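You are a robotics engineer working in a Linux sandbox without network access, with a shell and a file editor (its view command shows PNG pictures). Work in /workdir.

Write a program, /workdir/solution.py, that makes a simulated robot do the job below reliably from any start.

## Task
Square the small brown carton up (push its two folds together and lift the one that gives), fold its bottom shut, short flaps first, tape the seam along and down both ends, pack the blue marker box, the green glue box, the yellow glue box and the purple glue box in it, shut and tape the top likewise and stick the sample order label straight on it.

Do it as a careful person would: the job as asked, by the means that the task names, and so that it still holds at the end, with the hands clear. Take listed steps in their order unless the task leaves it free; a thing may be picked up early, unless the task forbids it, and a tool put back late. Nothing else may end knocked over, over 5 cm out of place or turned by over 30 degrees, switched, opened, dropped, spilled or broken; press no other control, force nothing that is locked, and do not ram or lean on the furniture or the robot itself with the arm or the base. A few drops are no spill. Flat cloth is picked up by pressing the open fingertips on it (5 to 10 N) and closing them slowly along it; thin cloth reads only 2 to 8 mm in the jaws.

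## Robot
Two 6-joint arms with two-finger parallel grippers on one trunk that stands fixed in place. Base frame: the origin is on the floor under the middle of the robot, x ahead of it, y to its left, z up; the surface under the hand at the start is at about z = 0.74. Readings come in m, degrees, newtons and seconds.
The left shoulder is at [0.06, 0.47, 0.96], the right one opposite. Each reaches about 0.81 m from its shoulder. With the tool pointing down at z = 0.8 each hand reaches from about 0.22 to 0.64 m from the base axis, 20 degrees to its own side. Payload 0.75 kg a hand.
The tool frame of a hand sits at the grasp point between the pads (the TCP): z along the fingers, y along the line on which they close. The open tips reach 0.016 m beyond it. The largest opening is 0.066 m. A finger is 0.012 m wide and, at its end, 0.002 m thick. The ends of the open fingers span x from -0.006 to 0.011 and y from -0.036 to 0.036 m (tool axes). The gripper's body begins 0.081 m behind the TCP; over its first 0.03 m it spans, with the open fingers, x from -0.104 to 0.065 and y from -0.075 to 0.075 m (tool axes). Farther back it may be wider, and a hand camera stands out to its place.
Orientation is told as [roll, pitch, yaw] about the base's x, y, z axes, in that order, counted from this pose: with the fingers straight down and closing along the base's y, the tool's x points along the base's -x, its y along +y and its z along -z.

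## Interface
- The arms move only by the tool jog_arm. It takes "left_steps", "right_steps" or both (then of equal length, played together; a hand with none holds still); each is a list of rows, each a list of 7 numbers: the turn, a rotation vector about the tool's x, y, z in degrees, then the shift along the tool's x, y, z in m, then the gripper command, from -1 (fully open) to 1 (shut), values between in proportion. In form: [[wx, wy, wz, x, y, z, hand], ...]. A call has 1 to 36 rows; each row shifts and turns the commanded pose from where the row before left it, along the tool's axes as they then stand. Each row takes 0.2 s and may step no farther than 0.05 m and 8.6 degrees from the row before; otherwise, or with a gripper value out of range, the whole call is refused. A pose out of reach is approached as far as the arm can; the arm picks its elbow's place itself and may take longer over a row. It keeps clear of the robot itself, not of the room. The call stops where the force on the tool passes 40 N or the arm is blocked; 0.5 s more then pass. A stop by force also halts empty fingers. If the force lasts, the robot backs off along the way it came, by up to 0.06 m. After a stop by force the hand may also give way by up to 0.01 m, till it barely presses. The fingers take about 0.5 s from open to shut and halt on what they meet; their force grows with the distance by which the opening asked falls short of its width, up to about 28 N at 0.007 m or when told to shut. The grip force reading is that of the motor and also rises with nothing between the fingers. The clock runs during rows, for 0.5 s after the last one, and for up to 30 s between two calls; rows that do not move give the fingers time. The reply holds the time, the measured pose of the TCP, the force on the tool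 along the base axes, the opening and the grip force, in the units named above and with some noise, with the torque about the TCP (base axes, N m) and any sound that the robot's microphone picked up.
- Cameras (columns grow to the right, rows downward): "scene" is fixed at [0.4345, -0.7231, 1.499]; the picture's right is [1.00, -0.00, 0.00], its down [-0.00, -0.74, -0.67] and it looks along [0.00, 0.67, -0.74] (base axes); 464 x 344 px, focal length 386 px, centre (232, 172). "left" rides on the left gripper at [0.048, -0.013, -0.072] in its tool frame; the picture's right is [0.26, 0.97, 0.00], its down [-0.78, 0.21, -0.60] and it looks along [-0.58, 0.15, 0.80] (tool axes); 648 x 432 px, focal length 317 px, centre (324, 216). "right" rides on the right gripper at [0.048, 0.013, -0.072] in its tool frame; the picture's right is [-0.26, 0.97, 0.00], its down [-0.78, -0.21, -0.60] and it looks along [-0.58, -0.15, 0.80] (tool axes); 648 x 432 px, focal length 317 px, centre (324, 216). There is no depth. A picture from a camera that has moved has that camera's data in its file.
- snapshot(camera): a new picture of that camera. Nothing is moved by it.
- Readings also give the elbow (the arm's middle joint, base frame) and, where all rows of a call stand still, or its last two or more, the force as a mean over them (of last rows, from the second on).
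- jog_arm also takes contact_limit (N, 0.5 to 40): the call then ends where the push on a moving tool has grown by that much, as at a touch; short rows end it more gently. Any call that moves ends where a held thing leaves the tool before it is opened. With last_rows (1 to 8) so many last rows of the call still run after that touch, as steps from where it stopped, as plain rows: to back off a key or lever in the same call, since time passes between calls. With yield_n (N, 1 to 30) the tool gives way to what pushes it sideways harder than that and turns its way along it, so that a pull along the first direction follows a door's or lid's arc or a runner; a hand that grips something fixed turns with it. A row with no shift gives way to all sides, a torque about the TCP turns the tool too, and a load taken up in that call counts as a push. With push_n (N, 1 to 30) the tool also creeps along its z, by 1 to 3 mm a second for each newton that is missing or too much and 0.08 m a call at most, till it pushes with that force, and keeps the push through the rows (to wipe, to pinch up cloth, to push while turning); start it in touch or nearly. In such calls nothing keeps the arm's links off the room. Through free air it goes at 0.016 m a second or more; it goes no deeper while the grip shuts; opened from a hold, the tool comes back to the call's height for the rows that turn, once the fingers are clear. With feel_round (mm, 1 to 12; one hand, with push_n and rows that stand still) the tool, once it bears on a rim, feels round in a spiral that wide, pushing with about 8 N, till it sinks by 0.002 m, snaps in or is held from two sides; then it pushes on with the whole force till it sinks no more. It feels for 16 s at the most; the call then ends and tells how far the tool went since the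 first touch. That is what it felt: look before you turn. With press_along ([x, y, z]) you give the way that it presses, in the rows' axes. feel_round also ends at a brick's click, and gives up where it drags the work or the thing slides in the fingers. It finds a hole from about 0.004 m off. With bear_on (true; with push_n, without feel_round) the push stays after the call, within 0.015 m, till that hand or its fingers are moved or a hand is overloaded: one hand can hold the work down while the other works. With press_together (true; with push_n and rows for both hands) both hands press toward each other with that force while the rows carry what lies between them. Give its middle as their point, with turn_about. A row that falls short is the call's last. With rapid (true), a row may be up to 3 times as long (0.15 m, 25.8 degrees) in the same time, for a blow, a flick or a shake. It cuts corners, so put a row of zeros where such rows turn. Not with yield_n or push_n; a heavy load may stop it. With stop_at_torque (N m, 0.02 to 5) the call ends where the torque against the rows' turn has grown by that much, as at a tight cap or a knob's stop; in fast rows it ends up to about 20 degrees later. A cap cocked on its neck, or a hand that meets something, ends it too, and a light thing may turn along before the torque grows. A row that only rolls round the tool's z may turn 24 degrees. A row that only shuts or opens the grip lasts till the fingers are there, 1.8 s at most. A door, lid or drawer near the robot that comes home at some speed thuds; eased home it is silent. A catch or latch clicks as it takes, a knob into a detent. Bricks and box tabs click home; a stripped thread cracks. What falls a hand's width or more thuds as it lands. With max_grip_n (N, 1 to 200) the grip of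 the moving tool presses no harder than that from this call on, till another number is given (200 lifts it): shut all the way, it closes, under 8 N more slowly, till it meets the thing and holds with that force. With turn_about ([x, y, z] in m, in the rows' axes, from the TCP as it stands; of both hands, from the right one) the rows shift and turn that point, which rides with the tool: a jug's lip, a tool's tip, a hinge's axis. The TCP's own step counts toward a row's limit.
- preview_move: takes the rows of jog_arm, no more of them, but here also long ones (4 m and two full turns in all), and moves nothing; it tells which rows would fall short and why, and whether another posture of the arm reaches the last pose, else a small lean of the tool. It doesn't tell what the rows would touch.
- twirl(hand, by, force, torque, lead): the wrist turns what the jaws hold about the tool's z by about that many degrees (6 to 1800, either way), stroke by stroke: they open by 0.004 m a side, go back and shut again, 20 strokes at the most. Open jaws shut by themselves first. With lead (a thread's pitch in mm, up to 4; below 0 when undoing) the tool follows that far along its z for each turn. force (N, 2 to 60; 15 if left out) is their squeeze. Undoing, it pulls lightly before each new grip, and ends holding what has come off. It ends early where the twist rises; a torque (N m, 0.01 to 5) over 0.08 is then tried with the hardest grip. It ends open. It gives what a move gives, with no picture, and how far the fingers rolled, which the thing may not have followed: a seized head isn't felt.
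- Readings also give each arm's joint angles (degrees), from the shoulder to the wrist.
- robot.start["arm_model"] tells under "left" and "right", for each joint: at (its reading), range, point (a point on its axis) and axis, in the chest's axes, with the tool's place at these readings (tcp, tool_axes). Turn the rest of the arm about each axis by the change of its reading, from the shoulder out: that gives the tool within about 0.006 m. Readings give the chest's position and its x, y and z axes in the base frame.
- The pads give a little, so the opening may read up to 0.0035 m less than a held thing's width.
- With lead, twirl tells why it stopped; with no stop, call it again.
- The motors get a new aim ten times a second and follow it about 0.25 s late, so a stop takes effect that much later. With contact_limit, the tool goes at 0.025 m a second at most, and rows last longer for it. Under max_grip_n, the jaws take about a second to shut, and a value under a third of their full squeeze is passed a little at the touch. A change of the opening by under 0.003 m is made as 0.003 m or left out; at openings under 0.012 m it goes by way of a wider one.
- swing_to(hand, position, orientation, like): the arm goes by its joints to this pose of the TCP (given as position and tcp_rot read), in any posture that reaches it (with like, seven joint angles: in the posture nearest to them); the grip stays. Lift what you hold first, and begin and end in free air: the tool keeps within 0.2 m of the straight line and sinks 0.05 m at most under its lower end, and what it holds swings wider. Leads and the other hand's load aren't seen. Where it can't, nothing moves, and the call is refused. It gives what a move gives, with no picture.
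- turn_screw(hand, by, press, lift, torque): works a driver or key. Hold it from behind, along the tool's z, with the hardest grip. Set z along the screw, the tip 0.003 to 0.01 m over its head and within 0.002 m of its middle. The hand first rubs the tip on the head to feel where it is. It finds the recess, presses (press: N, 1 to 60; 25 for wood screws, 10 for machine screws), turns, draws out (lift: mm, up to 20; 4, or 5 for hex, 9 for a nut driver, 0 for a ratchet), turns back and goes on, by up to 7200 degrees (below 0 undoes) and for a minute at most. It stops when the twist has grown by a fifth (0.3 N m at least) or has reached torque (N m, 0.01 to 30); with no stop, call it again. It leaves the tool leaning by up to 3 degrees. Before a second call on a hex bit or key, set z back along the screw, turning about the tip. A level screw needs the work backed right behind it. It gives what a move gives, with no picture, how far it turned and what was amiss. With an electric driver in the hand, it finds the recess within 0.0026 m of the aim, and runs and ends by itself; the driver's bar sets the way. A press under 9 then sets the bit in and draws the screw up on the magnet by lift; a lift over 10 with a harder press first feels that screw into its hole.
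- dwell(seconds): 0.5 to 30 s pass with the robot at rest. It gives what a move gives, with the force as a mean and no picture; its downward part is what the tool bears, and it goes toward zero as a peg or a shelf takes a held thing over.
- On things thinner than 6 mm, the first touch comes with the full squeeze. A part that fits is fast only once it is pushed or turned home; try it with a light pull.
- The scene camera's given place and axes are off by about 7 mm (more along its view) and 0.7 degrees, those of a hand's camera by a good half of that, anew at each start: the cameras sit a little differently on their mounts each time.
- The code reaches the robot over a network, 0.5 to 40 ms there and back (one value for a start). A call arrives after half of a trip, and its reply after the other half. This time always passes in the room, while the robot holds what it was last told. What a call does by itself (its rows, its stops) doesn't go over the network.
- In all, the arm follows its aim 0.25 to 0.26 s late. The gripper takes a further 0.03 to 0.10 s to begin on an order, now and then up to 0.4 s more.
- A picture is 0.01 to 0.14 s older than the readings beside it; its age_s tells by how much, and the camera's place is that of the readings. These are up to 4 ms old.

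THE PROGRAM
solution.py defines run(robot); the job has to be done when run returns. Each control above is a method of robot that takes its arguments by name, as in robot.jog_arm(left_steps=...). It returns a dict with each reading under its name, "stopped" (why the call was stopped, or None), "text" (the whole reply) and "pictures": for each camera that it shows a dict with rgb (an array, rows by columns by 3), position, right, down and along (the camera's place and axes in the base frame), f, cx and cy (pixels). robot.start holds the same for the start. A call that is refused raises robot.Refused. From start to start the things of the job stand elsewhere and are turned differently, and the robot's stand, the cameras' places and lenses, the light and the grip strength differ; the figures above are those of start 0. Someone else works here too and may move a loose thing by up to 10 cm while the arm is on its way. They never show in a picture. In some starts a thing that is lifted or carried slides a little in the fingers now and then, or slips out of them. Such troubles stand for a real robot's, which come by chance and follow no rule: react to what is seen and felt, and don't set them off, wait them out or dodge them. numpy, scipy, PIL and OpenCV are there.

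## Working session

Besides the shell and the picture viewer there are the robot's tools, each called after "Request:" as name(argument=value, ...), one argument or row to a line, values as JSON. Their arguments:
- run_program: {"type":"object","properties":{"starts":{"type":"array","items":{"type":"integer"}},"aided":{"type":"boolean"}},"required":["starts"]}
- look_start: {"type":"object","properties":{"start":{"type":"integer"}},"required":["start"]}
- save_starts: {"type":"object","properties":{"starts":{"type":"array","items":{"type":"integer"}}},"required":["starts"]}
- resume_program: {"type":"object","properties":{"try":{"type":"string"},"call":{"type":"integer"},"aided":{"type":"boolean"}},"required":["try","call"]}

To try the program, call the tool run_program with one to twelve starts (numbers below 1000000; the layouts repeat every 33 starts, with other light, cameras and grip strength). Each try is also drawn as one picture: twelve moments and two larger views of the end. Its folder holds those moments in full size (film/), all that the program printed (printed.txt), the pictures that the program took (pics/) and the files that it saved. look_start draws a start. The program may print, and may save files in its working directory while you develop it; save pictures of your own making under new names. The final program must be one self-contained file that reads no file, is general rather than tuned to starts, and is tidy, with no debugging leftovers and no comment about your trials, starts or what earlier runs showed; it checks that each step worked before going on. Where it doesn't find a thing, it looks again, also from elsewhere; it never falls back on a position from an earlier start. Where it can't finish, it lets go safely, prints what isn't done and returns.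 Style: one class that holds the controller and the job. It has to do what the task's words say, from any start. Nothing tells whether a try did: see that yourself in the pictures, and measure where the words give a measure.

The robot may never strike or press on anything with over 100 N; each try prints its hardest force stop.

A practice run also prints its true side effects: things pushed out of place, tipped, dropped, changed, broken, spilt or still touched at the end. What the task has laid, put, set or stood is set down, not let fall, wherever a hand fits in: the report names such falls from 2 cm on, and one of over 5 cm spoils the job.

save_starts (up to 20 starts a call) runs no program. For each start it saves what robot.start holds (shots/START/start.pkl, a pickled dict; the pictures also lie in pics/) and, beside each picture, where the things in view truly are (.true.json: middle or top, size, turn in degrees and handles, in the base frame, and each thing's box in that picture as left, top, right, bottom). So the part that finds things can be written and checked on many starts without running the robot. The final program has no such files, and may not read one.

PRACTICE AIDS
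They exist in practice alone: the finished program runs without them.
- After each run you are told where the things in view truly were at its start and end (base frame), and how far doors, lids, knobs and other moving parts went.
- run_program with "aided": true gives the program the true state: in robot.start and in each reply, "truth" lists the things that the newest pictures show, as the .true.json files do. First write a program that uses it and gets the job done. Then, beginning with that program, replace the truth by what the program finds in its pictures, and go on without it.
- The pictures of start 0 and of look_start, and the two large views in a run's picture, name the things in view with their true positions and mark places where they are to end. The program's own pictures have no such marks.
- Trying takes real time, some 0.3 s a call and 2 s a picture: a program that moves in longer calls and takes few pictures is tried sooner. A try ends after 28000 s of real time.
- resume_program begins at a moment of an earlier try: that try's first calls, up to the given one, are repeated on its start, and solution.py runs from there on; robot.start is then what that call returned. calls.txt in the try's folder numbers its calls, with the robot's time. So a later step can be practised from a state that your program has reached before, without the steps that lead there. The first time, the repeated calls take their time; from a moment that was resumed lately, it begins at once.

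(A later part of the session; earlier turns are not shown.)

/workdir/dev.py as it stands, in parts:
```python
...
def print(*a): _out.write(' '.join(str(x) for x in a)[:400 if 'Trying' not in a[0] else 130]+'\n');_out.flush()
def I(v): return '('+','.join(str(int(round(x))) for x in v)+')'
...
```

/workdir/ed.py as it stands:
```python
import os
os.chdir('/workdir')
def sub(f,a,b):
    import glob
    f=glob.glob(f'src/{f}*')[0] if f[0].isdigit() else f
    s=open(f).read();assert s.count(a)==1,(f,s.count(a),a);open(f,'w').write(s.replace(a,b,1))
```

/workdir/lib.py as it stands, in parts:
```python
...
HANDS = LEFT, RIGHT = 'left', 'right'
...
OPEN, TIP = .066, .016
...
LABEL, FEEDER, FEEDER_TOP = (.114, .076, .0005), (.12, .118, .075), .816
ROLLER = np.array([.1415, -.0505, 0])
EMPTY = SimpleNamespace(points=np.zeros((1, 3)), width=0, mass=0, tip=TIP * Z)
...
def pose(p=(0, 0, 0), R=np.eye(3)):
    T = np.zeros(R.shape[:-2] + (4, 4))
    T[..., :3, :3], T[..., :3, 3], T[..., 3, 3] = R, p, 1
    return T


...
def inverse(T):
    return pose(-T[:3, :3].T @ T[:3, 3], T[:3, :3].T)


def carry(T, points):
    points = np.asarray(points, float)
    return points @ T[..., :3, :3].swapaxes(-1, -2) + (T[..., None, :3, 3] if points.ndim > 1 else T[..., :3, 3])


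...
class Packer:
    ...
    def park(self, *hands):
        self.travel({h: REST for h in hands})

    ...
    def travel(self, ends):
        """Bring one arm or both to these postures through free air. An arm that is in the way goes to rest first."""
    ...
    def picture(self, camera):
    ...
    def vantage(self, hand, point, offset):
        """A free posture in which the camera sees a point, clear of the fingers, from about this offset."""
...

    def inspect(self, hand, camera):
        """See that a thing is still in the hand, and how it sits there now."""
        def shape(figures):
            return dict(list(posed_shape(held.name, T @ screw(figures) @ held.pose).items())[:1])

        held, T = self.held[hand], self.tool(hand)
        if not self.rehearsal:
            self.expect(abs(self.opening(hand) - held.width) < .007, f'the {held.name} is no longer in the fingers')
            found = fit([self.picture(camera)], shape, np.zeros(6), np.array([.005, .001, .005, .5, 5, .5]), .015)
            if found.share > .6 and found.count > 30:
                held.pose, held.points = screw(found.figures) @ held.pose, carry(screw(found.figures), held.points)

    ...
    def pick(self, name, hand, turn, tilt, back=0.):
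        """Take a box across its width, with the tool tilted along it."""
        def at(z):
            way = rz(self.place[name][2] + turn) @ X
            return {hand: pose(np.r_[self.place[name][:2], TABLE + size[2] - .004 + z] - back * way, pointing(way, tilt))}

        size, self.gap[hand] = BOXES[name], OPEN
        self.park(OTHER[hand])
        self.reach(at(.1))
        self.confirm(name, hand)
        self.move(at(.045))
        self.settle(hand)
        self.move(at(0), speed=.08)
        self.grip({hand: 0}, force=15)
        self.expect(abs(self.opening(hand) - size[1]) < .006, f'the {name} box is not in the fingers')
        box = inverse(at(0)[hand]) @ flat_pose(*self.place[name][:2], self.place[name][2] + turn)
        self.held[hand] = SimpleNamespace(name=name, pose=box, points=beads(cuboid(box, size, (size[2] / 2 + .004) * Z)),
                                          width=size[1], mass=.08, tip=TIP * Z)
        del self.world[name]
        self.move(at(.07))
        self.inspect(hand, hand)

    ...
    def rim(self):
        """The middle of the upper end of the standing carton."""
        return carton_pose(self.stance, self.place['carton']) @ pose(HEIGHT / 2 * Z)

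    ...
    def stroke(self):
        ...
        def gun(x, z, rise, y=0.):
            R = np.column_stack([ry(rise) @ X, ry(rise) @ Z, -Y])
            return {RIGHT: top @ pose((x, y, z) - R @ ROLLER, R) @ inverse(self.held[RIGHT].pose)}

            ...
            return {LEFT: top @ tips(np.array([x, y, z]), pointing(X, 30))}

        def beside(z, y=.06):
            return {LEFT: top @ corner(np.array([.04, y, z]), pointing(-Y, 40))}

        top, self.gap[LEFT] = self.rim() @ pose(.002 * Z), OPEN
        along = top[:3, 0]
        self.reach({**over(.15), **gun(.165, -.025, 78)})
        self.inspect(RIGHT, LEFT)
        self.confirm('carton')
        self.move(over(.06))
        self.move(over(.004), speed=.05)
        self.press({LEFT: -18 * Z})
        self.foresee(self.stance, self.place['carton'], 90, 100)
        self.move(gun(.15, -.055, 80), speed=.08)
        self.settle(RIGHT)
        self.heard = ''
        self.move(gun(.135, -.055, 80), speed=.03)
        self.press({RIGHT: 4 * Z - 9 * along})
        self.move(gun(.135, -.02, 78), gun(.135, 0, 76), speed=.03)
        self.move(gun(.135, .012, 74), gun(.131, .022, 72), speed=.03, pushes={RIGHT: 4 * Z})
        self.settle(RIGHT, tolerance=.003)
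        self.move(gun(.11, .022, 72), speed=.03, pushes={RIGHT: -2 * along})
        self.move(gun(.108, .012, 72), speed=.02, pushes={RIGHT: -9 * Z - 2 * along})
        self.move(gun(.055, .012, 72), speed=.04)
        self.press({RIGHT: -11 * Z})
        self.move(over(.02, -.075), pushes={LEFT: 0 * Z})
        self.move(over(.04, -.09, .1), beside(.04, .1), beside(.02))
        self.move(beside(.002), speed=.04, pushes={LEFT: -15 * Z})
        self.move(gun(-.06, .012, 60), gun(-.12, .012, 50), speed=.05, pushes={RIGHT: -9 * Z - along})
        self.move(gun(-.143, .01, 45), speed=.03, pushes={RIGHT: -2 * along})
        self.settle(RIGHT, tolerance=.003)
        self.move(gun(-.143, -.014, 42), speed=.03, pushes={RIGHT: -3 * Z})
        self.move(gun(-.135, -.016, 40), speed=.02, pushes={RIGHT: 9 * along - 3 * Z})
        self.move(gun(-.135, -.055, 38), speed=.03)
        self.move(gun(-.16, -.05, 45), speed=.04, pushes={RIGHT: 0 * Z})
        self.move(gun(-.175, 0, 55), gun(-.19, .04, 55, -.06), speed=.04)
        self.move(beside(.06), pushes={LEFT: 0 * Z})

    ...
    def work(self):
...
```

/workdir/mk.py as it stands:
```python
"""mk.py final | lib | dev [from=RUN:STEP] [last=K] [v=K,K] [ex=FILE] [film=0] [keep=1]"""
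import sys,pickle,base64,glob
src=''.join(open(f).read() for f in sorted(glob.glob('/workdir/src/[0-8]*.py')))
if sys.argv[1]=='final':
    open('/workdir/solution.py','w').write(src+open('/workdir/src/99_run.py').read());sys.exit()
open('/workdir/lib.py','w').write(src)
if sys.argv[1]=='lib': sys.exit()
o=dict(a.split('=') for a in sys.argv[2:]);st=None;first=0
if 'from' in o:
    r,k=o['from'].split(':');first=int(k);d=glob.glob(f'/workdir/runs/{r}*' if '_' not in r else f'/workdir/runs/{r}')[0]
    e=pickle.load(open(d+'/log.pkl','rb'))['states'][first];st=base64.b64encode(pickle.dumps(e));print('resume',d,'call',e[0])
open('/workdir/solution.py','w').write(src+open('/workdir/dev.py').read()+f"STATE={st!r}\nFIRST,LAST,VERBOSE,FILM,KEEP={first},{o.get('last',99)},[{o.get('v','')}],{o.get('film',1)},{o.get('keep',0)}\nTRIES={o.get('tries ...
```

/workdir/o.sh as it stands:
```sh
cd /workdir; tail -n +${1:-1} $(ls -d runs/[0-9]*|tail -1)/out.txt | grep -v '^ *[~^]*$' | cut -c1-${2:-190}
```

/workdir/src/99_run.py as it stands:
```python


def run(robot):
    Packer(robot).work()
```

Request:
resume_program(
  try="073_start26",
  call=293,
  aided=true,
)

```text
start 26: the program ran to its end; ended at 698 s after 138 calls; force stops 0; side effects: none; picture: runs/079_start26/film.png
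truly, at the start (base frame, m): small brown carton middle [0.478, -0.049, 0.742], turned -84.0 degrees; blue marker box middle [0.68, 0.209, 0.76], turned -24.0 degrees; small brown carton inside top [0.433, -0.054, 0.828], turned -84.0 degrees; green glue box middle [0.718, 0.331, 0.761], turned 36.0 degrees; yellow glue box middle [0.544, 0.165, 0.754], turned -94.0 degrees; purple glue box middle [0.562, 0.355, 0.754], turned -4.0 degrees; sample order label middle [0.636, -0.388, 0.815], turned -79.0 degrees; small brown carton left bottom flap middle [0.385, -0.024, 0.749], turned to 0.0 degrees (shut 90.0, open 0.0); small brown carton front bottom flap middle [0.385, -0.059, 0.742], turned to 0.0 degrees (shut 90.0, open 0.0); small brown carton back bottom flap middle [0.402, -0.228, 0.752], turned to 0.0 degrees (shut 90.0, open 0.0); small brown carton left wall middle [0.474, -0.015, 0.749], turned to 2.0 degrees (shut 90.0, open 0.0); small brown carton back wall middle [0.496, -0.218, 0.752], turned to 178.0 degrees (shut 90.0, open 0.0); small brown carton left top flap middle [0.564, -0.005, 0.749], turned to 0.0 degrees (shut 90.0, open 0.0); small brown carton front top flap middle [0.571, -0.04, 0.742], turned to 0.0 degrees (shut 90.0, open 0.0); small brown carton back top flap middle [0.589, -0.209, 0.752], turned to 0.0 degrees (shut 90.0, open 0.0)
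truly, at the end (base frame, m): small brown carton middle [0.352, -0.066, 0.792], turned 153.0 degrees; blue marker box middle [0.374, 0.012, 0.807], turned -116.0 degrees; purple glue box middle [0.4, -0.027, 0.76], turned -117.0 degrees; sample order label middle [0.636, -0.388, 0.815], turned -79.0 degrees; small brown carton front top flap middle [0.367, -0.036, 0.87], turned to 51.8 degrees (shut 90.0, open 0.0); small brown carton back top flap middle [0.41, 0.061, 0.87], turned to 51.8 degrees (shut 90.0, open 0.0); small brown carton right top flap middle [0.318, 0.05, 0.831], turned to 100.8 degrees (shut 90.0, open 0.0); small brown carton left top flap middle [0.458, -0.025, 0.831], turned to 100.8 degrees (shut 90.0, open 0.0); small brown carton back wall middle [0.425, 0.091, 0.792], turned to 92.3 degrees (shut 90.0, open 0.0); small brown carton right wall middle [0.28, 0.068, 0.792], turned to 87.7 degrees (shut 90.0, open 0.0); small brown carton left wall middle [0.497, -0.043, 0.792], turned to 87.7 degrees (shut 90.0, open 0.0)
truly, parts that move: small brown carton left bottom flap turns from 90 (shut) to 0 (open) degrees: 0 at the start, 0 to 102.5 on the way, 89.9 at the end; small brown carton front bottom flap turns from 90 (shut) to 0 (open) degrees: 0 at the start, 0 to 90.5 on the way, 90.2 at the end; small brown carton back bottom flap turns from 90 (shut) to 0 (open) degrees: 0 at the start, 0 to 90.5 on the way, 90.2 at the end; small brown carton left wall turns from 90 (shut) to 0 (open) degrees: 2 at the start, 2 to 87.7 on the way, 87.7 at the end; small brown carton back wall turns from 90 (shut) to 0 (open) degrees: 178 at the start, 92.3 to 178 on the way, 92.3 at the end; small brown carton left top flap turns from 90 (shut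) to 0 (open) degrees: 0 at the start, -20 to 172 on the way, 100.8 at the end; small brown carton front top flap turns from 90 (shut) to 0 (open) degrees: 0 at the start, -20.2 to 90.5 on the way, 51.8 at the end; small brown carton back top flap turns from 90 (shut) to 0 (open) degrees: 0 at the start, -20.5 to 90.5 on the way, 51.8 at the end
```

```bash
cd /workdir && ./o.sh | grep -v 'conf\|inspect'| head -50
```

```text
scene (-4,3,-3) (-4,-2,-2) 0.9532710280373832 204
== 10 pack the yellow box n294 t464
  do pick [0, 0] [0]
  do lower [0, 0] [0]
  do shove [3, 0] [0]
  inside y(4,58,33,0,2)
[320] end B(351,-63,792) y153 t90 BB90 BT-20 FT-20 LT-20 LW88 RB99 RT-20 
== 11 pack the purple box n320 t508
  do pick [0, 22] [0]
  do lower [0, 0] [0]
  inside y(5,58,29,0,6) p(28,-30,22,-89,9)
[336] end B(351,-64,792) y153 t90 BB90 BT-20 FT-20 LT-20 LW88 RB98 RT-20 
== 12 pack the green box n336 t540
  do carry_off ['left', 0, 35, 0.025] [0]
  do land [0.36, 0.46, -90] [0]
  do pick [0, 22] [0]
  do lower [0, 0] [0]
  inside y(4,59,22,0,0) p(29,-30,21,-90,7) g(-24,-32,28,-88,7)
[369] end B(351,-64,792) y153 t90 BB90 BT-20 FT-20 LT-20 LW88 RB90 RT-20 
== 13 pack the blue box n369 t599
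  do carry_off ['left', 0, 25, 0] [0]
  do land [0.36, 0.44, -90] [0]
  do pick [0, 22] [0]
  do lower [0, 0] [0]
  inside y(4,59,21,0,0) p(29,-30,21,-90,6) g(-24,-32,27,-88,7) b(-13,-7,67,-89,7)
[399] end B(351,-64,792) y153 t90 BB90 BT-20 FT-20 LT-20 LW88 RB90 RT-20 
== 14 fold the short top flaps n399 t651
  do action [0, 18] [0, 0]
[404]  L(286,41,838) e(2,-1,5) F(1,-3,6) g66| R(492,-12,841) e(3,1,8) F(1,0,5) g66| B(353,-65,792) y154 t90 BT-20 FT-20 LB90 LT111 LW88 RB90 RT111 
[406]  L(272,49,835) e(2,-1,2) F(5,-7,1) g6| R(504,-22,834) e(1,-1,2) F(8,5,1) g6| B(352,-67,792) y153 t90 BB90 FB90 FT-20 LB90 LT172 LW88 RB90 RT172 
[409]  L(288,42,835) e(2,1,2) F(-3,6,2) g66| R(488,-11,835) e(0,0,2) F(-7,-7,1) g66| B(352,-66,792) y153 t90 BB90 BT-20 FT-20 LB90 LT116 LW88 RB90 RT113 
[411]  L(213,79,884) e(1,2,-2) F(4,-6,0) g66| R(560,-52,879) e(0,-1,-4) F(5,4,1) g66| B(352,-66,792) y153 t90 BB90 BT-20 FT-20 LB90 LT101 LW88 RB90 RT101 
  see 415 carton  (389,14,-27,91,-21,100,-15,100) moved(2,-1,-1) err(0,2,0) 0.87 273
[416] end B(352,-66,792) y153 t90 BB90 BT-20 FT-20 LB90 LT101 LW88 RT101 
== 15 fold the long top flaps n416 t676
  do action [40] [0, 0]
[421]  L(453,138,906) e(1,1,1) F(0,0,2) g66| R(324,-107,904) e(-2,2,-1) F(1,-1,2) g66| B(352,-66,792) y153 t90 BB90 BT-20 FT-20 LB90 LT101 LW88 RT101 
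[423]  L(412,53,863) e(5,4,10) F(0,6,11) g66| R(372,-19,863) e(1,2,10) F(-4,-5,12) g66| B(352,-66,792) y153 t90 BB90 BT90 FT90 LB90 LT101 LW88 RT101 
[426]  L(422,77,947) e(1,1,-3) F(1,0,-3) g66| R(355,-49,949) e(-1,-1,-2) F(0,0,-4) g66| B(352,-66,792) y153 t90 BB90 BT52 FT52 LB90 LT101 LW88 RT101 
  see 430 carton  (390,13,-27,90,54,100,61,100) moved(2,-1,0) err(2,0,0) 0.94 358
[431] end B(352,-66,792) y153 t90 BT52 FT52 LT101 LW88 RT101 
time 698.2 calls 431
```

```bash
cd /workdir && python3 mk.py dev from=079:16 v=16,18 tries=1
```

```text
resume /workdir/runs/079_start26 call 431
```

Request:
resume_program(
  try="079_start26",
  call=431,
  aided=true,
)

```text
start 26: the program ran to its end; ended at 881 s after 114 calls; force stops 0; side effects: none; picture: runs/080_start26/film.png
truly, at the start (base frame, m): small brown carton middle [0.478, -0.049, 0.742], turned -84.0 degrees; blue marker box middle [0.68, 0.209, 0.76], turned -24.0 degrees; small brown carton inside top [0.433, -0.054, 0.828], turned -84.0 degrees; green glue box middle [0.718, 0.331, 0.761], turned 36.0 degrees; yellow glue box middle [0.544, 0.165, 0.754], turned -94.0 degrees; purple glue box middle [0.562, 0.355, 0.754], turned -4.0 degrees; sample order label middle [0.636, -0.388, 0.815], turned -79.0 degrees; small brown carton left bottom flap middle [0.385, -0.024, 0.749], turned to 0.0 degrees (shut 90.0, open 0.0); small brown carton front bottom flap middle [0.385, -0.059, 0.742], turned to 0.0 degrees (shut 90.0, open 0.0); small brown carton back bottom flap middle [0.402, -0.228, 0.752], turned to 0.0 degrees (shut 90.0, open 0.0); small brown carton left wall middle [0.474, -0.015, 0.749], turned to 2.0 degrees (shut 90.0, open 0.0); small brown carton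 back wall middle [0.496, -0.218, 0.752], turned to 178.0 degrees (shut 90.0, open 0.0); small brown carton left top flap middle [0.564, -0.005, 0.749], turned to 0.0 degrees (shut 90.0, open 0.0); small brown carton front top flap middle [0.571, -0.04, 0.742], turned to 0.0 degrees (shut 90.0, open 0.0); small brown carton back top flap middle [0.589, -0.209, 0.752], turned to 0.0 degrees (shut 90.0, open 0.0)
truly, at the end (base frame, m): small brown carton middle [0.336, -0.062, 0.792], turned 149.0 degrees; blue marker box middle [0.68, 0.21, 0.76], turned -24.0 degrees; sample order label middle [0.36, -0.025, 0.845], turned -122.0 degrees; blue tape gun middle [0.537, -0.534, 0.769], turned 2.0 degrees
truly, parts that move: small brown carton left bottom flap turns from 90 (shut) to 0 (open) degrees: 0 at the start, 0 to 102.5 on the way, 89.8 at the end; small brown carton front bottom flap turns from 90 (shut) to 0 (open) degrees: 0 at the start, 0 to 90.5 on the way, 90.2 at the end; small brown carton back bottom flap turns from 90 (shut) to 0 (open) degrees: 0 at the start, 0 to 90.5 on the way, 90.2 at the end; small brown carton left wall turns from 90 (shut) to 0 (open) degrees: 2 at the start, 2 to 87.8 on the way, 87.8 at the end; small brown carton back wall turns from 90 (shut) to 0 (open) degrees: 178 at the start, 92.2 to 178 on the way, 92.2 at the end; small brown carton left top flap turns from 90 (shut) to 0 (open) degrees: 0 at the start, -20 to 172 on the way, 101.5 at the end; small brown carton front top flap turns from 90 (shut) to 0 (open) degrees: 0 at the start, -20.2 to 90.5 on the way, 90.5 at the end; small brown carton back top flap turns from 90 (shut) to 0 (open) degrees: 0 at the start, -20.5 to 90.6 on the way, 90.5 at the end
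```

```bash
cd /workdir && ./o.sh | sed 's/B(.*t90//' | head -70
```

```text
== 16 tape the top n431 t701
  do action [50] [0]
  conf 434 gun (-2,-1,0) 234 67
[436]  R(485,-548,803) e(-2,-2,-3) F(-3,2,4) g50|  BT52 
[439]  R(486,-546,764) e(0,1,-2) F(-2,0,3) g50|  BT52 
[443]  R(485,-546,851) e(-1,1,-5) F(0,0,-8) g22| roller(528,-387,-3) model(529,-383,-6)  BT52 
  do stroke [] [0, 0]
  inspect 447 (6,0,6,0,0,0) 0.84 107 doubt (14,10,14,5,9,5)
  conf 448 carton (-4,5,0) 112 4
[450]  L(329,47,908) e(-1,3,-10) F(0,-1,2) g66|  BT52 FT52 LB90 LT102 RT102 
[452]  L(329,44,863) e(-1,0,1) F(-4,3,15) g65| BT90 FT90 LB90 LT102 RT102 
[455]  R(521,-51,994) e(-3,0,-3) F(1,0,-2) g22| roller(147,-4,-48) model(148,-2,-58) BT91 FT90 LB90 LT102 RT102 
[459]  R(510,-44,989) e(0,0,-9) F(8,6,-3) g22| roller(135,-7,-54) model(134,-3,-64) BT91 FT90 LB90 LT102 RT102 
    460 heard: rip, snap, rip
    461 heard: rip, rip
[462]  R(482,-24,1055) e(-15,14,3) F(3,3,-4) g22| roller(106,8,11) model(101,11,2) BT91 FT90 LB90 LT102 RT102 
[464]  R(481,-29,1067) e(0,0,-6) F(5,4,-4) g22| roller(131,-4,25) model(131,-1,16) BT91 FT90 LB90 LT102 RT102 
[467]  R(458,-16,1066) e(-4,4,-6) F(5,5,-4) g22| roller(103,-4,24) model(101,0,15) BT91 FT90 LB90 LT102 RT102 
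[469]  R(454,-16,1053) e(-7,2,-9) F(5,6,2) g22| roller(98,-9,11) model(96,-4,2) BT91 FT90 LB90 LT102 RT102 
    470 heard: rip, rip
[471]  R(408,7,1053) e(-5,1,-9) F(5,6,1) g22| roller(48,-6,11) model(46,-4,2) BT91 FT90 LB90 LT102 RT102 
[474]  L(315,55,864) e(-2,3,-14) F(3,-4,-2) g66| BT91 FT90 LB90 LT102 RT102 
[476]  L(462,68,864) e(2,8,-9) F(-5,8,6) g65| BT90 FT90 LB90 LT102 RT102 
[478]  L(464,66,862) e(4,5,7) F(0,11,33) g65| BT90 FT90 LB90 LT102 RT102 
    479 heard: rip, rip, rip, rip
[480]  R(188,121,1029) e(-4,-1,-7) F(1,-9,-1) g22| roller(-130,-5,11) model(-127,-3,3) BT90 FT90 LB90 LT102 
[482]  R(151,139,1020) e(-7,0,-4) F(1,-3,-4) g22| roller(-155,-7,12) model(-151,-3,5) BT90 FT90 LB90 LT102 
[487]  R(152,142,989) e(1,-1,-4) F(0,1,-2) g22| roller(-147,-3,-11) model(-142,0,-19) BT90 FT90 LB90 LT102 
    488 heard: rip
[489]  R(156,141,981) e(3,-1,-5) F(-5,3,-1) g22| roller(-146,-2,-23) model(-130,-1,-20) BT90 FT90 LB90 LT102 
    490 heard: rip, snap, rip
[491]  R(155,141,937) e(7,-3,-6) F(-4,2,-2) g23| roller(-145,-6,-66) model(-125,-4,-59) BT90 FT90 LB90 LT102 
[493]  R(146,145,952) e(3,-1,-12) F(0,1,-7) g22| roller(-161,-4,-57) model(-153,-3,-59) BT90 FT90 LB90 LT102 
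    494 heard: snap
[495]  R(114,94,1062) e(-2,1,-11) F(0,10,-3) g22| roller(-198,-65,34) model(-191,-62,30) BT90 FT90 LB90 LT102 RT102 
[497]  L(459,63,894) e(-1,2,-19) F(0,1,-3) g66| BT90 FT90 LB90 LT102 RT102 
  see 500 carton  (380,13,-31,90,87,100,93,100) moved(-10,0,-4) err(1,0,0) 0.97 182
[501] end  BT90 FT90 LT102 LW88 RT102 
== 17 put the gun back n501 t798
  do action [50, 0] [0]
  conf 509 gun (2,1,-1) 228 68
[510] end  
== 18 stick the label on n510 t817
  see 512 label  (636,-386,11) moved(-1,0,0) err(0,2,0) 0.93 51
  do action [1] [1]
[516]  R(552,-402,816) e(-1,0,-3) F(-3,-1,3) g24|  FT90 LT102 LW88 
[520]  R(580,-398,820) e(0,-1,1) F(-4,0,2) g24|  FT90 LT102 LW88 
[524]  R(532,-406,917) e(-1,0,-3) F(3,1,-5) g0|  FT90 LT102 LW88 
  do stick_label [] [0, 0]
[528]  R(317,3,871) e(2,-3,0) F(1,8,2) g0|  BT90 FT90 LT102 LW88 RT102 
[531]  L(393,-27,863) e(0,-4,11) F(0,0,15) g30|  BT90 FT90 LT102 LW88 RT102 
[535]  R(292,19,873) e(-2,0,-1) F(0,-9,1) g8|  BT90 FT90 LT102 LW88 RT102 
[537]  R(224,-57,930) e(-1,-1,-4) F(0,6,-2) g8|  BT90 FT90 LT102 LW88 RT102 
[539]  L(338,9,862) e(0,-2,11) F(4,-4,15) g30|  BT90 FT90 LT102 LW88 RT102 
[541]  L(362,56,895) e(-1,3,-15) F(0,0,-4) g30|  BT90 FT90 LT102 LW88 RT102 
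[542] end  BT90 FT90 LT102 LW88 RT102 
== 19 take the hands away n542 t873
[545] end  
The carton is packed, taped and labelled.
time 881.3 calls 545
```

View /workdir/runs/080_start26/film.png

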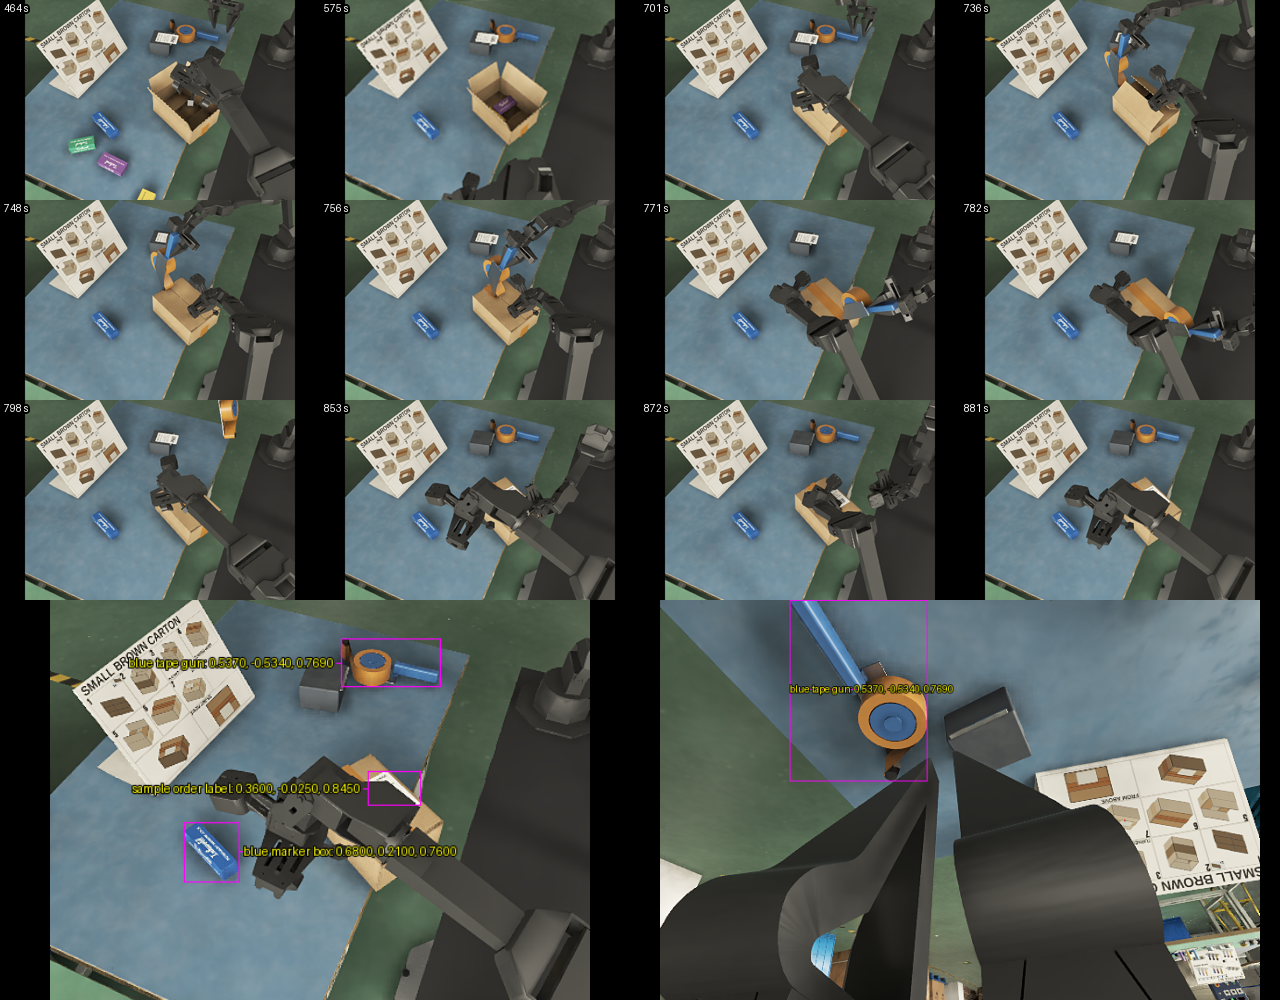

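```bash
cd /workdir && for r in 070 071 072 073; do echo $r; grep -h 'heard' runs/${r}*/out.txt | tr -d '\n' | sed 's/  */ /g; s/heard: //g'; echo; done; cat > ex/look.py <<'E'
def job(c):
    top=c.rim();ims=[]
    for h,p,o in ((LEFT,(.12,0,-.03),(.2,.1,.12)),(LEFT,(-.12,0,-.03),(-.14,.08,.14)),(RIGHT,(0,0,0),(0,-.03,.25))):
        c.park(*HANDS);c.gap[h]=OPEN
        c.travel({h:c.vantage(h,carry(top,p),top[:3,:3]@np.array(o))});ims.append(c.picture(h).rgb)
    cv2.imwrite('look.png',np.hstack(ims)[:,:,::-1])
E
python3 mk.py dev from=080:19 ex=ex/look.py
```

```text
070
 198 rip 212 snap
071

072
 200 rip, rip 208 rip, rip 217 rip, rip, rip, rip 225 rip 227 rip 231 snap
073
 202 rip 208 rip 210 rip, rip 219 rip, rip, rip, rip 228 rip 230 rip 234 snap
resume /workdir/runs/080_start26 call 542
```

Request:
resume_program(
  try="080_start26",
  call=542,
)

```text
start 26: the program ran to its end; ended at 900 s after 10 calls; force stops 0; side effects: none; picture: runs/081_start26/film.png
truly, at the start (base frame, m): small brown carton middle [0.478, -0.049, 0.742], turned -84.0 degrees; blue marker box middle [0.68, 0.209, 0.76], turned -24.0 degrees; small brown carton inside top [0.433, -0.054, 0.828], turned -84.0 degrees; green glue box middle [0.718, 0.331, 0.761], turned 36.0 degrees; yellow glue box middle [0.544, 0.165, 0.754], turned -94.0 degrees; purple glue box middle [0.562, 0.355, 0.754], turned -4.0 degrees; sample order label middle [0.636, -0.388, 0.815], turned -79.0 degrees; small brown carton left bottom flap middle [0.385, -0.024, 0.749], turned to 0.0 degrees (shut 90.0, open 0.0); small brown carton front bottom flap middle [0.385, -0.059, 0.742], turned to 0.0 degrees (shut 90.0, open 0.0); small brown carton back bottom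 flap middle [0.402, -0.228, 0.752], turned to 0.0 degrees (shut 90.0, open 0.0); small brown carton left wall middle [0.474, -0.015, 0.749], turned to 2.0 degrees (shut 90.0, open 0.0); small brown carton back wall middle [0.496, -0.218, 0.752], turned to 178.0 degrees (shut 90.0, open 0.0); small brown carton left top flap middle [0.564, -0.005, 0.749], turned to 0.0 degrees (shut 90.0, open 0.0); small brown carton front top flap middle [0.571, -0.04, 0.742], turned to 0.0 degrees (shut 90.0, open 0.0); small brown carton back top flap middle [0.589, -0.209, 0.752], turned to 0.0 degrees (shut 90.0, open 0.0)
truly, at the end (base frame, m): small brown carton middle [0.336, -0.063, 0.792], turned 149.0 degrees; blue marker box middle [0.68, 0.21, 0.76], turned -24.0 degrees; yellow glue box middle [0.414, 0.06, 0.761], turned 149.0 degrees; sample order label middle [0.361, -0.025, 0.845], turned -122.0 degrees; small brown carton front top flap middle [0.359, -0.026, 0.843], turned to 90.5 degrees (shut 90.0, open 0.0); small brown carton back top flap middle [0.398, 0.052, 0.843], turned to 90.5 degrees (shut 90.0, open 0.0); small brown carton left top flap middle [0.446, -0.029, 0.831], turned to 101.5 degrees (shut 90.0, open 0.0); small brown carton right top flap middle [0.311, 0.055, 0.831], turned to 101.5 degrees (shut 90.0, open 0.0); small brown carton left wall middle [0.483, -0.05, 0.792], turned to 87.8 degrees (shut 90.0, open 0.0); small brown carton back wall middle [0.42, 0.089, 0.792], turned to 92.2 degrees (shut 90.0, open 0.0); small brown carton right wall middle [0.274, 0.076, 0.792], turned to 87.8 degrees (shut 90.0, open 0.0); small brown carton back bottom flap middle [0.398, 0.052, 0.742], turned to 90.0 degrees (shut 90.0, open 0.0)
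truly, parts that move: small brown carton left bottom flap turns from 90 (shut) to 0 (open) degrees: 0 at the start, 0 to 0 on the way, 0 at the end; small brown carton front bottom flap turns from 90 (shut) to 0 (open) degrees: 0 at the start, 0 to 0 on the way, 0 at the end; small brown carton back bottom flap turns from 90 (shut) to 0 (open) degrees: 0 at the start, 0 to 90.2 on the way, 90 at the end; small brown carton left wall turns from 90 (shut) to 0 (open) degrees: 2 at the start, 2 to 87.8 on the way, 87.8 at the end; small brown carton back wall turns from 90 (shut) to 0 (open) degrees: 178 at the start, 92.2 to 178 on the way, 92.2 at the end; small brown carton left top flap turns from 90 (shut) to 0 (open) degrees: 0 at the start, 0 to 101.5 on the way, 101.5 at the end; small brown carton front top flap turns from 90 (shut) to 0 (open) degrees: 0 at the start, 0 to 90.5 on the way, 90.5 at the end; small brown carton back top flap turns from 90 (shut) to 0 (open) degrees: 0 at the start, 0 to 90.6 on the way, 90.5 at the end
```

View /workdir/runs/081_start26/look.png

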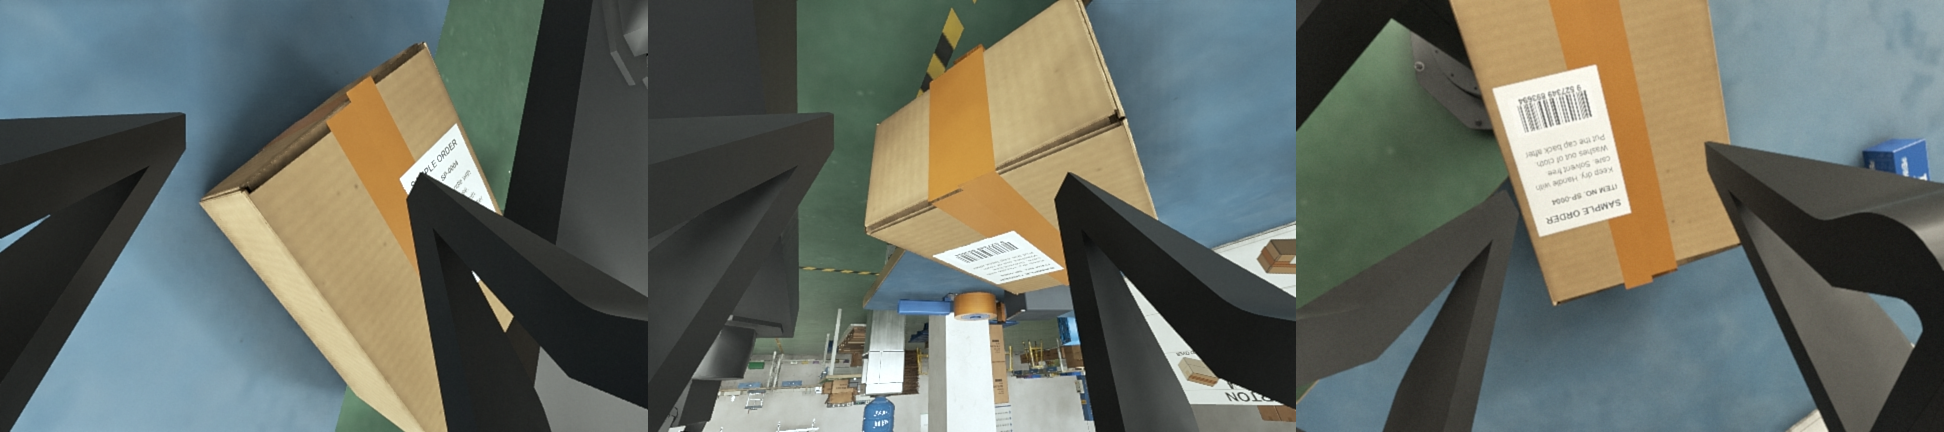

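```bash
cd /workdir && python3 ov.py 080 447:held 1 1 && echo ok; grep -h inspect runs/07[1-3]*/out.txt | head -4
```

```text
ok
  inspect 193 (-2,0,3,0,9,0) 0.35 78 doubt (14,5,20,5,21,5)
  inspect 191 (0,0,5,0,-2,0) 0.34 71 doubt (11,10,12,5,9,5)
  inspect 302 (-1,-2,3,0,-1,0) 0.99 119 doubt (12,6,9,5,8,5)
  inspect 316 (-1,0,2,0,-1,0) 0.99 133 doubt (9,4,7,5,7,4)
```

View /workdir/v/a.png

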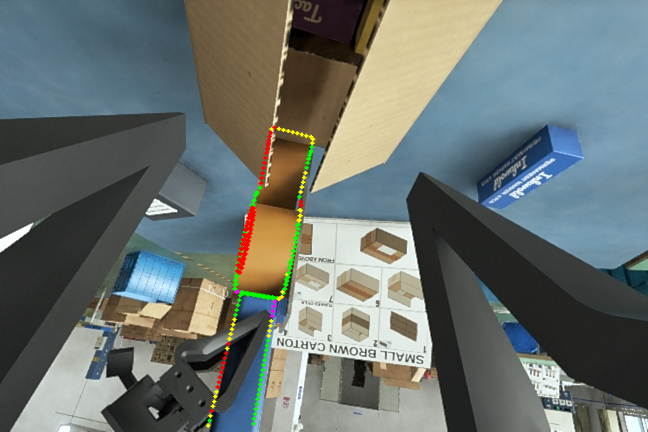

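```bash
cd /workdir && python3 - <<'E'
from ed import *
sub('30', "def inspect(self, hand, camera):", "def inspect(self, hand, camera, slide):")
sub('30', "np.array([.005, .001, .005, .5, 5, .5])", "np.array([slide, slide / 5, slide, .5, 5, .5])")
sub('40', "self.inspect(hand, hand)", "self.inspect(hand, hand, .004)")
sub('60', "self.inspect(RIGHT, LEFT)", "self.inspect(RIGHT, LEFT, .0004)")
sub('60', "gun(.15, -.055, 80)", "gun(.15, -TAIL, 80)")
sub('60', "gun(.135, -.055, 80)", "gun(.135, -TAIL, 80)")
sub('60', "gun(-.135, -.055, 38)", "gun(-.135, -TAIL, 38)")
sub('60', "gun(-.16, -.05, 45)", "gun(-.16, .005 - TAIL, 45)")
sub('00', "ROLLER = np.array([.1415, -.0505, 0])", "ROLLER, TAIL = np.array([.1415, -.0505, 0]), .047")
E
cat > ex/look.py <<'E'
def look(c):
    top=c.rim();ims=[]
    for h,p,o in ((RIGHT,(.12,0,-.04),(.14,-.14,.1)),(LEFT,(.12,0,-.04),(.14,.14,.1)),(LEFT,(-.12,0,-.04),(-.14,.08,.14))):
        c.park(*HANDS)
        if not c.held[h]: c.gap[h]=OPEN
        c.travel({h:c.vantage(h,carry(top,p),top[:3,:3]@np.array(o))});v=c.picture(h);ims.append(v.rgb);print('eye',I(carry(inverse(top),v.pose[:3,3])*1e3))
    cv2.imwrite('look.png',np.hstack(ims)[:,:,::-1])
def job(c):
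    try: c.work()
    except KeyboardInterrupt: pass
    look(c)
E
(cat ex/look.py; echo 'TAIL=.027') > ex/x.py; python3 mk.py dev from=079:16 v=16 last=17 ex=ex/x.py tries=1
```

```text
resume /workdir/runs/079_start26 call 431
```

Request:
resume_program(
  try="079_start26",
  call=431,
  aided=true,
)

```text
start 26: the program ran to its end; ended at 843 s after 86 calls; force stops 0; side effects: none; picture: runs/082_start26/film.png
truly, at the start (base frame, m): small brown carton middle [0.478, -0.049, 0.742], turned -84.0 degrees; blue marker box middle [0.68, 0.209, 0.76], turned -24.0 degrees; small brown carton inside top [0.433, -0.054, 0.828], turned -84.0 degrees; green glue box middle [0.718, 0.331, 0.761], turned 36.0 degrees; yellow glue box middle [0.544, 0.165, 0.754], turned -94.0 degrees; purple glue box middle [0.562, 0.355, 0.754], turned -4.0 degrees; sample order label middle [0.636, -0.388, 0.815], turned -79.0 degrees; small brown carton left bottom flap middle [0.385, -0.024, 0.749], turned to 0.0 degrees (shut 90.0, open 0.0); small brown carton front bottom flap middle [0.385, -0.059, 0.742], turned to 0.0 degrees (shut 90.0, open 0.0); small brown carton back bottom flap middle [0.402, -0.228, 0.752], turned to 0.0 degrees (shut 90.0, open 0.0); small brown carton left wall middle [0.474, -0.015, 0.749], turned to 2.0 degrees (shut 90.0, open 0.0); small brown carton back wall middle [0.496, -0.218, 0.752], turned to 178.0 degrees (shut 90.0, open 0.0); small brown carton left top flap middle [0.564, -0.005, 0.749], turned to 0.0 degrees (shut 90.0, open 0.0); small brown carton front top flap middle [0.571, -0.04, 0.742], turned to 0.0 degrees (shut 90.0, open 0.0); small brown carton back top flap middle [0.589, -0.209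, 0.752], turned to 0.0 degrees (shut 90.0, open 0.0)
truly, at the end (base frame, m): small brown carton middle [0.343, -0.066, 0.792], turned 150.0 degrees; blue marker box middle [0.68, 0.21, 0.76], turned -24.0 degrees; yellow glue box middle [0.417, 0.059, 0.761], turned 150.0 degrees; sample order label middle [0.636, -0.388, 0.815], turned -79.0 degrees; small brown carton right wall middle [0.277, 0.071, 0.792], turned to 87.8 degrees (shut 90.0, open 0.0); small brown carton right top flap middle [0.315, 0.052, 0.831], turned to 101.5 degrees (shut 90.0, open 0.0); small brown carton back top flap middle [0.402, 0.05, 0.843], turned to 90.5 degrees (shut 90.0, open 0.0); small brown carton back wall middle [0.423, 0.088, 0.792], turned to 92.2 degrees (shut 90.0, open 0.0); small brown carton front top flap middle [0.364, -0.029, 0.843], turned to 90.5 degrees (shut 90.0, open 0.0); small brown carton back bottom flap middle [0.402, 0.05, 0.742], turned to 90.1 degrees (shut 90.0, open 0.0); small brown carton left top flap middle [0.452, -0.03, 0.831], turned to 101.5 degrees (shut 90.0, open 0.0); blue tape gun middle [0.545, -0.532, 0.769], turned 2.0 degrees
truly, parts that move: small brown carton left bottom flap turns from 90 (shut) to 0 (open) degrees: 0 at the start, 0 to 90 on the way, 89.8 at the end; small brown carton front bottom flap turns from 90 (shut) to 0 (open) degrees: 0 at the start, 0 to 0 on the way, 0 at the end; small brown carton back bottom flap turns from 90 (shut) to 0 (open) degrees: 0 at the start, 0 to 90.2 on the way, 90.1 at the end; small brown carton left wall turns from 90 (shut) to 0 (open) degrees: 2 at the start, 2 to 87.8 on the way, 87.8 at the end; small brown carton back wall turns from 90 (shut) to 0 (open) degrees: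 178 at the start, 92.2 to 178 on the way, 92.2 at the end; small brown carton left top flap turns from 90 (shut) to 0 (open) degrees: 0 at the start, 0 to 101.5 on the way, 101.5 at the end; small brown carton front top flap turns from 90 (shut) to 0 (open) degrees: 0 at the start, 0 to 90.5 on the way, 90.5 at the end; small brown carton back top flap turns from 90 (shut) to 0 (open) degrees: 0 at the start, 0 to 90.6 on the way, 90.5 at the end
```

```bash
cd /workdir && ./o.sh | sed 's/B(.*t90.*//; s/R(.*) e/e/' | grep -v ' L(' | head -70
```

```text
== 16 tape the top n431 t701
  do action [50] [0]
  conf 434 gun (-2,-1,0) 239 67
[436]  e(-2,-3,-3) F(-2,1,3) g50| 
[439]  e(-1,0,-2) F(-2,0,3) g50| 
[443]  e(-1,1,-5) F(0,0,-8) g22| roller(526,-386,-1) model(529,-383,-5) 
  do stroke [] [0, 0]
  inspect 447 (0,0,0,0,1,0) 0.63 82 doubt (4,1,4,5,4,5)
  conf 448 carton (-4,5,0) 112 4
[455]  e(-2,1,-14) F(7,6,-3) g22| roller(147,-5,-39) model(147,-3,-40) BT91 FT90 LB90 LT102 RT102 
[460]  e(0,0,-5) F(7,7,-2) g22| roller(135,-2,-31) model(135,0,-32) BT91 FT90 LB90 LT102 RT102 
    461 heard: rip
    462 heard: rip
[463]  e(-9,8,5) F(3,-1,-7) g22| roller(125,5,6) model(116,7,4) BT91 FT90 LB90 LT102 RT102 
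[465]  e(0,1,-2) F(5,5,-4) g22| roller(137,-2,21) model(131,1,20) BT91 FT90 LB90 LT102 RT102 
[467]  e(-5,4,-9) F(7,8,-2) g22| roller(103,-1,13) model(99,1,12) BT91 FT90 LB90 LT102 RT102 
[469]  e(-6,3,-1) F(4,6,4) g22| roller(102,-3,11) model(99,0,10) BT91 FT90 LB90 LT102 RT102 
    470 heard: rip, rip
[471]  e(-6,0,-1) F(2,1,2) g22| roller(51,-5,11) model(48,-3,10) BT91 FT90 LB90 LT102 RT102 
    479 heard: rip, rip, rip, rip
[480]  e(-2,0,-3) F(2,-9,1) g22| roller(-119,-4,11) model(-123,-1,8) BT90 FT90 LB90 LT102 
[482]  e(-7,1,-4) F(1,-9,-5) g22| roller(-151,-3,5) model(-153,-1,4) BT90 FT90 LB90 LT102 
[485]  e(0,-1,-7) F(0,2,-2) g22| roller(-140,-5,-19) model(-142,-3,-20) BT90 FT90 LB90 LT102 
    486 heard: rip
[487]  e(2,-2,-4) F(-4,2,-2) g22| roller(-139,-4,-27) model(-131,-3,-19) BT90 FT90 LB90 LT102 
    488 heard: rip
[489]  e(5,-3,-4) F(-2,-6,-4) g23| roller(-140,-5,-42) model(-127,-4,-30) BT90 FT90 LB90 LT102 
[491]  e(4,0,-9) F(0,10,-5) g23| roller(-169,-1,-40) model(-154,-1,-29) BT90 FT90 LB90 LT102 
    492 heard: snap
[493]  e(-1,1,-12) F(0,7,-4) g22| roller(-200,-63,23) model(-188,-62,30) BT90 FT90 LB90 LT102 RT102 
  see 498 carton  (384,12,-30,90,87,100,87,100) moved(-6,-1,-2) err(1,1,0) 0.97 197
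[499] end 
== 17 put the gun back n499 t794
  do action [50, 0] [0]
  conf 507 gun (11,3,0) 218 68
[508] end 
eye (263,-138,56)
eye (145,155,101)
eye (-250,85,90)
time 843.5 calls 517
```

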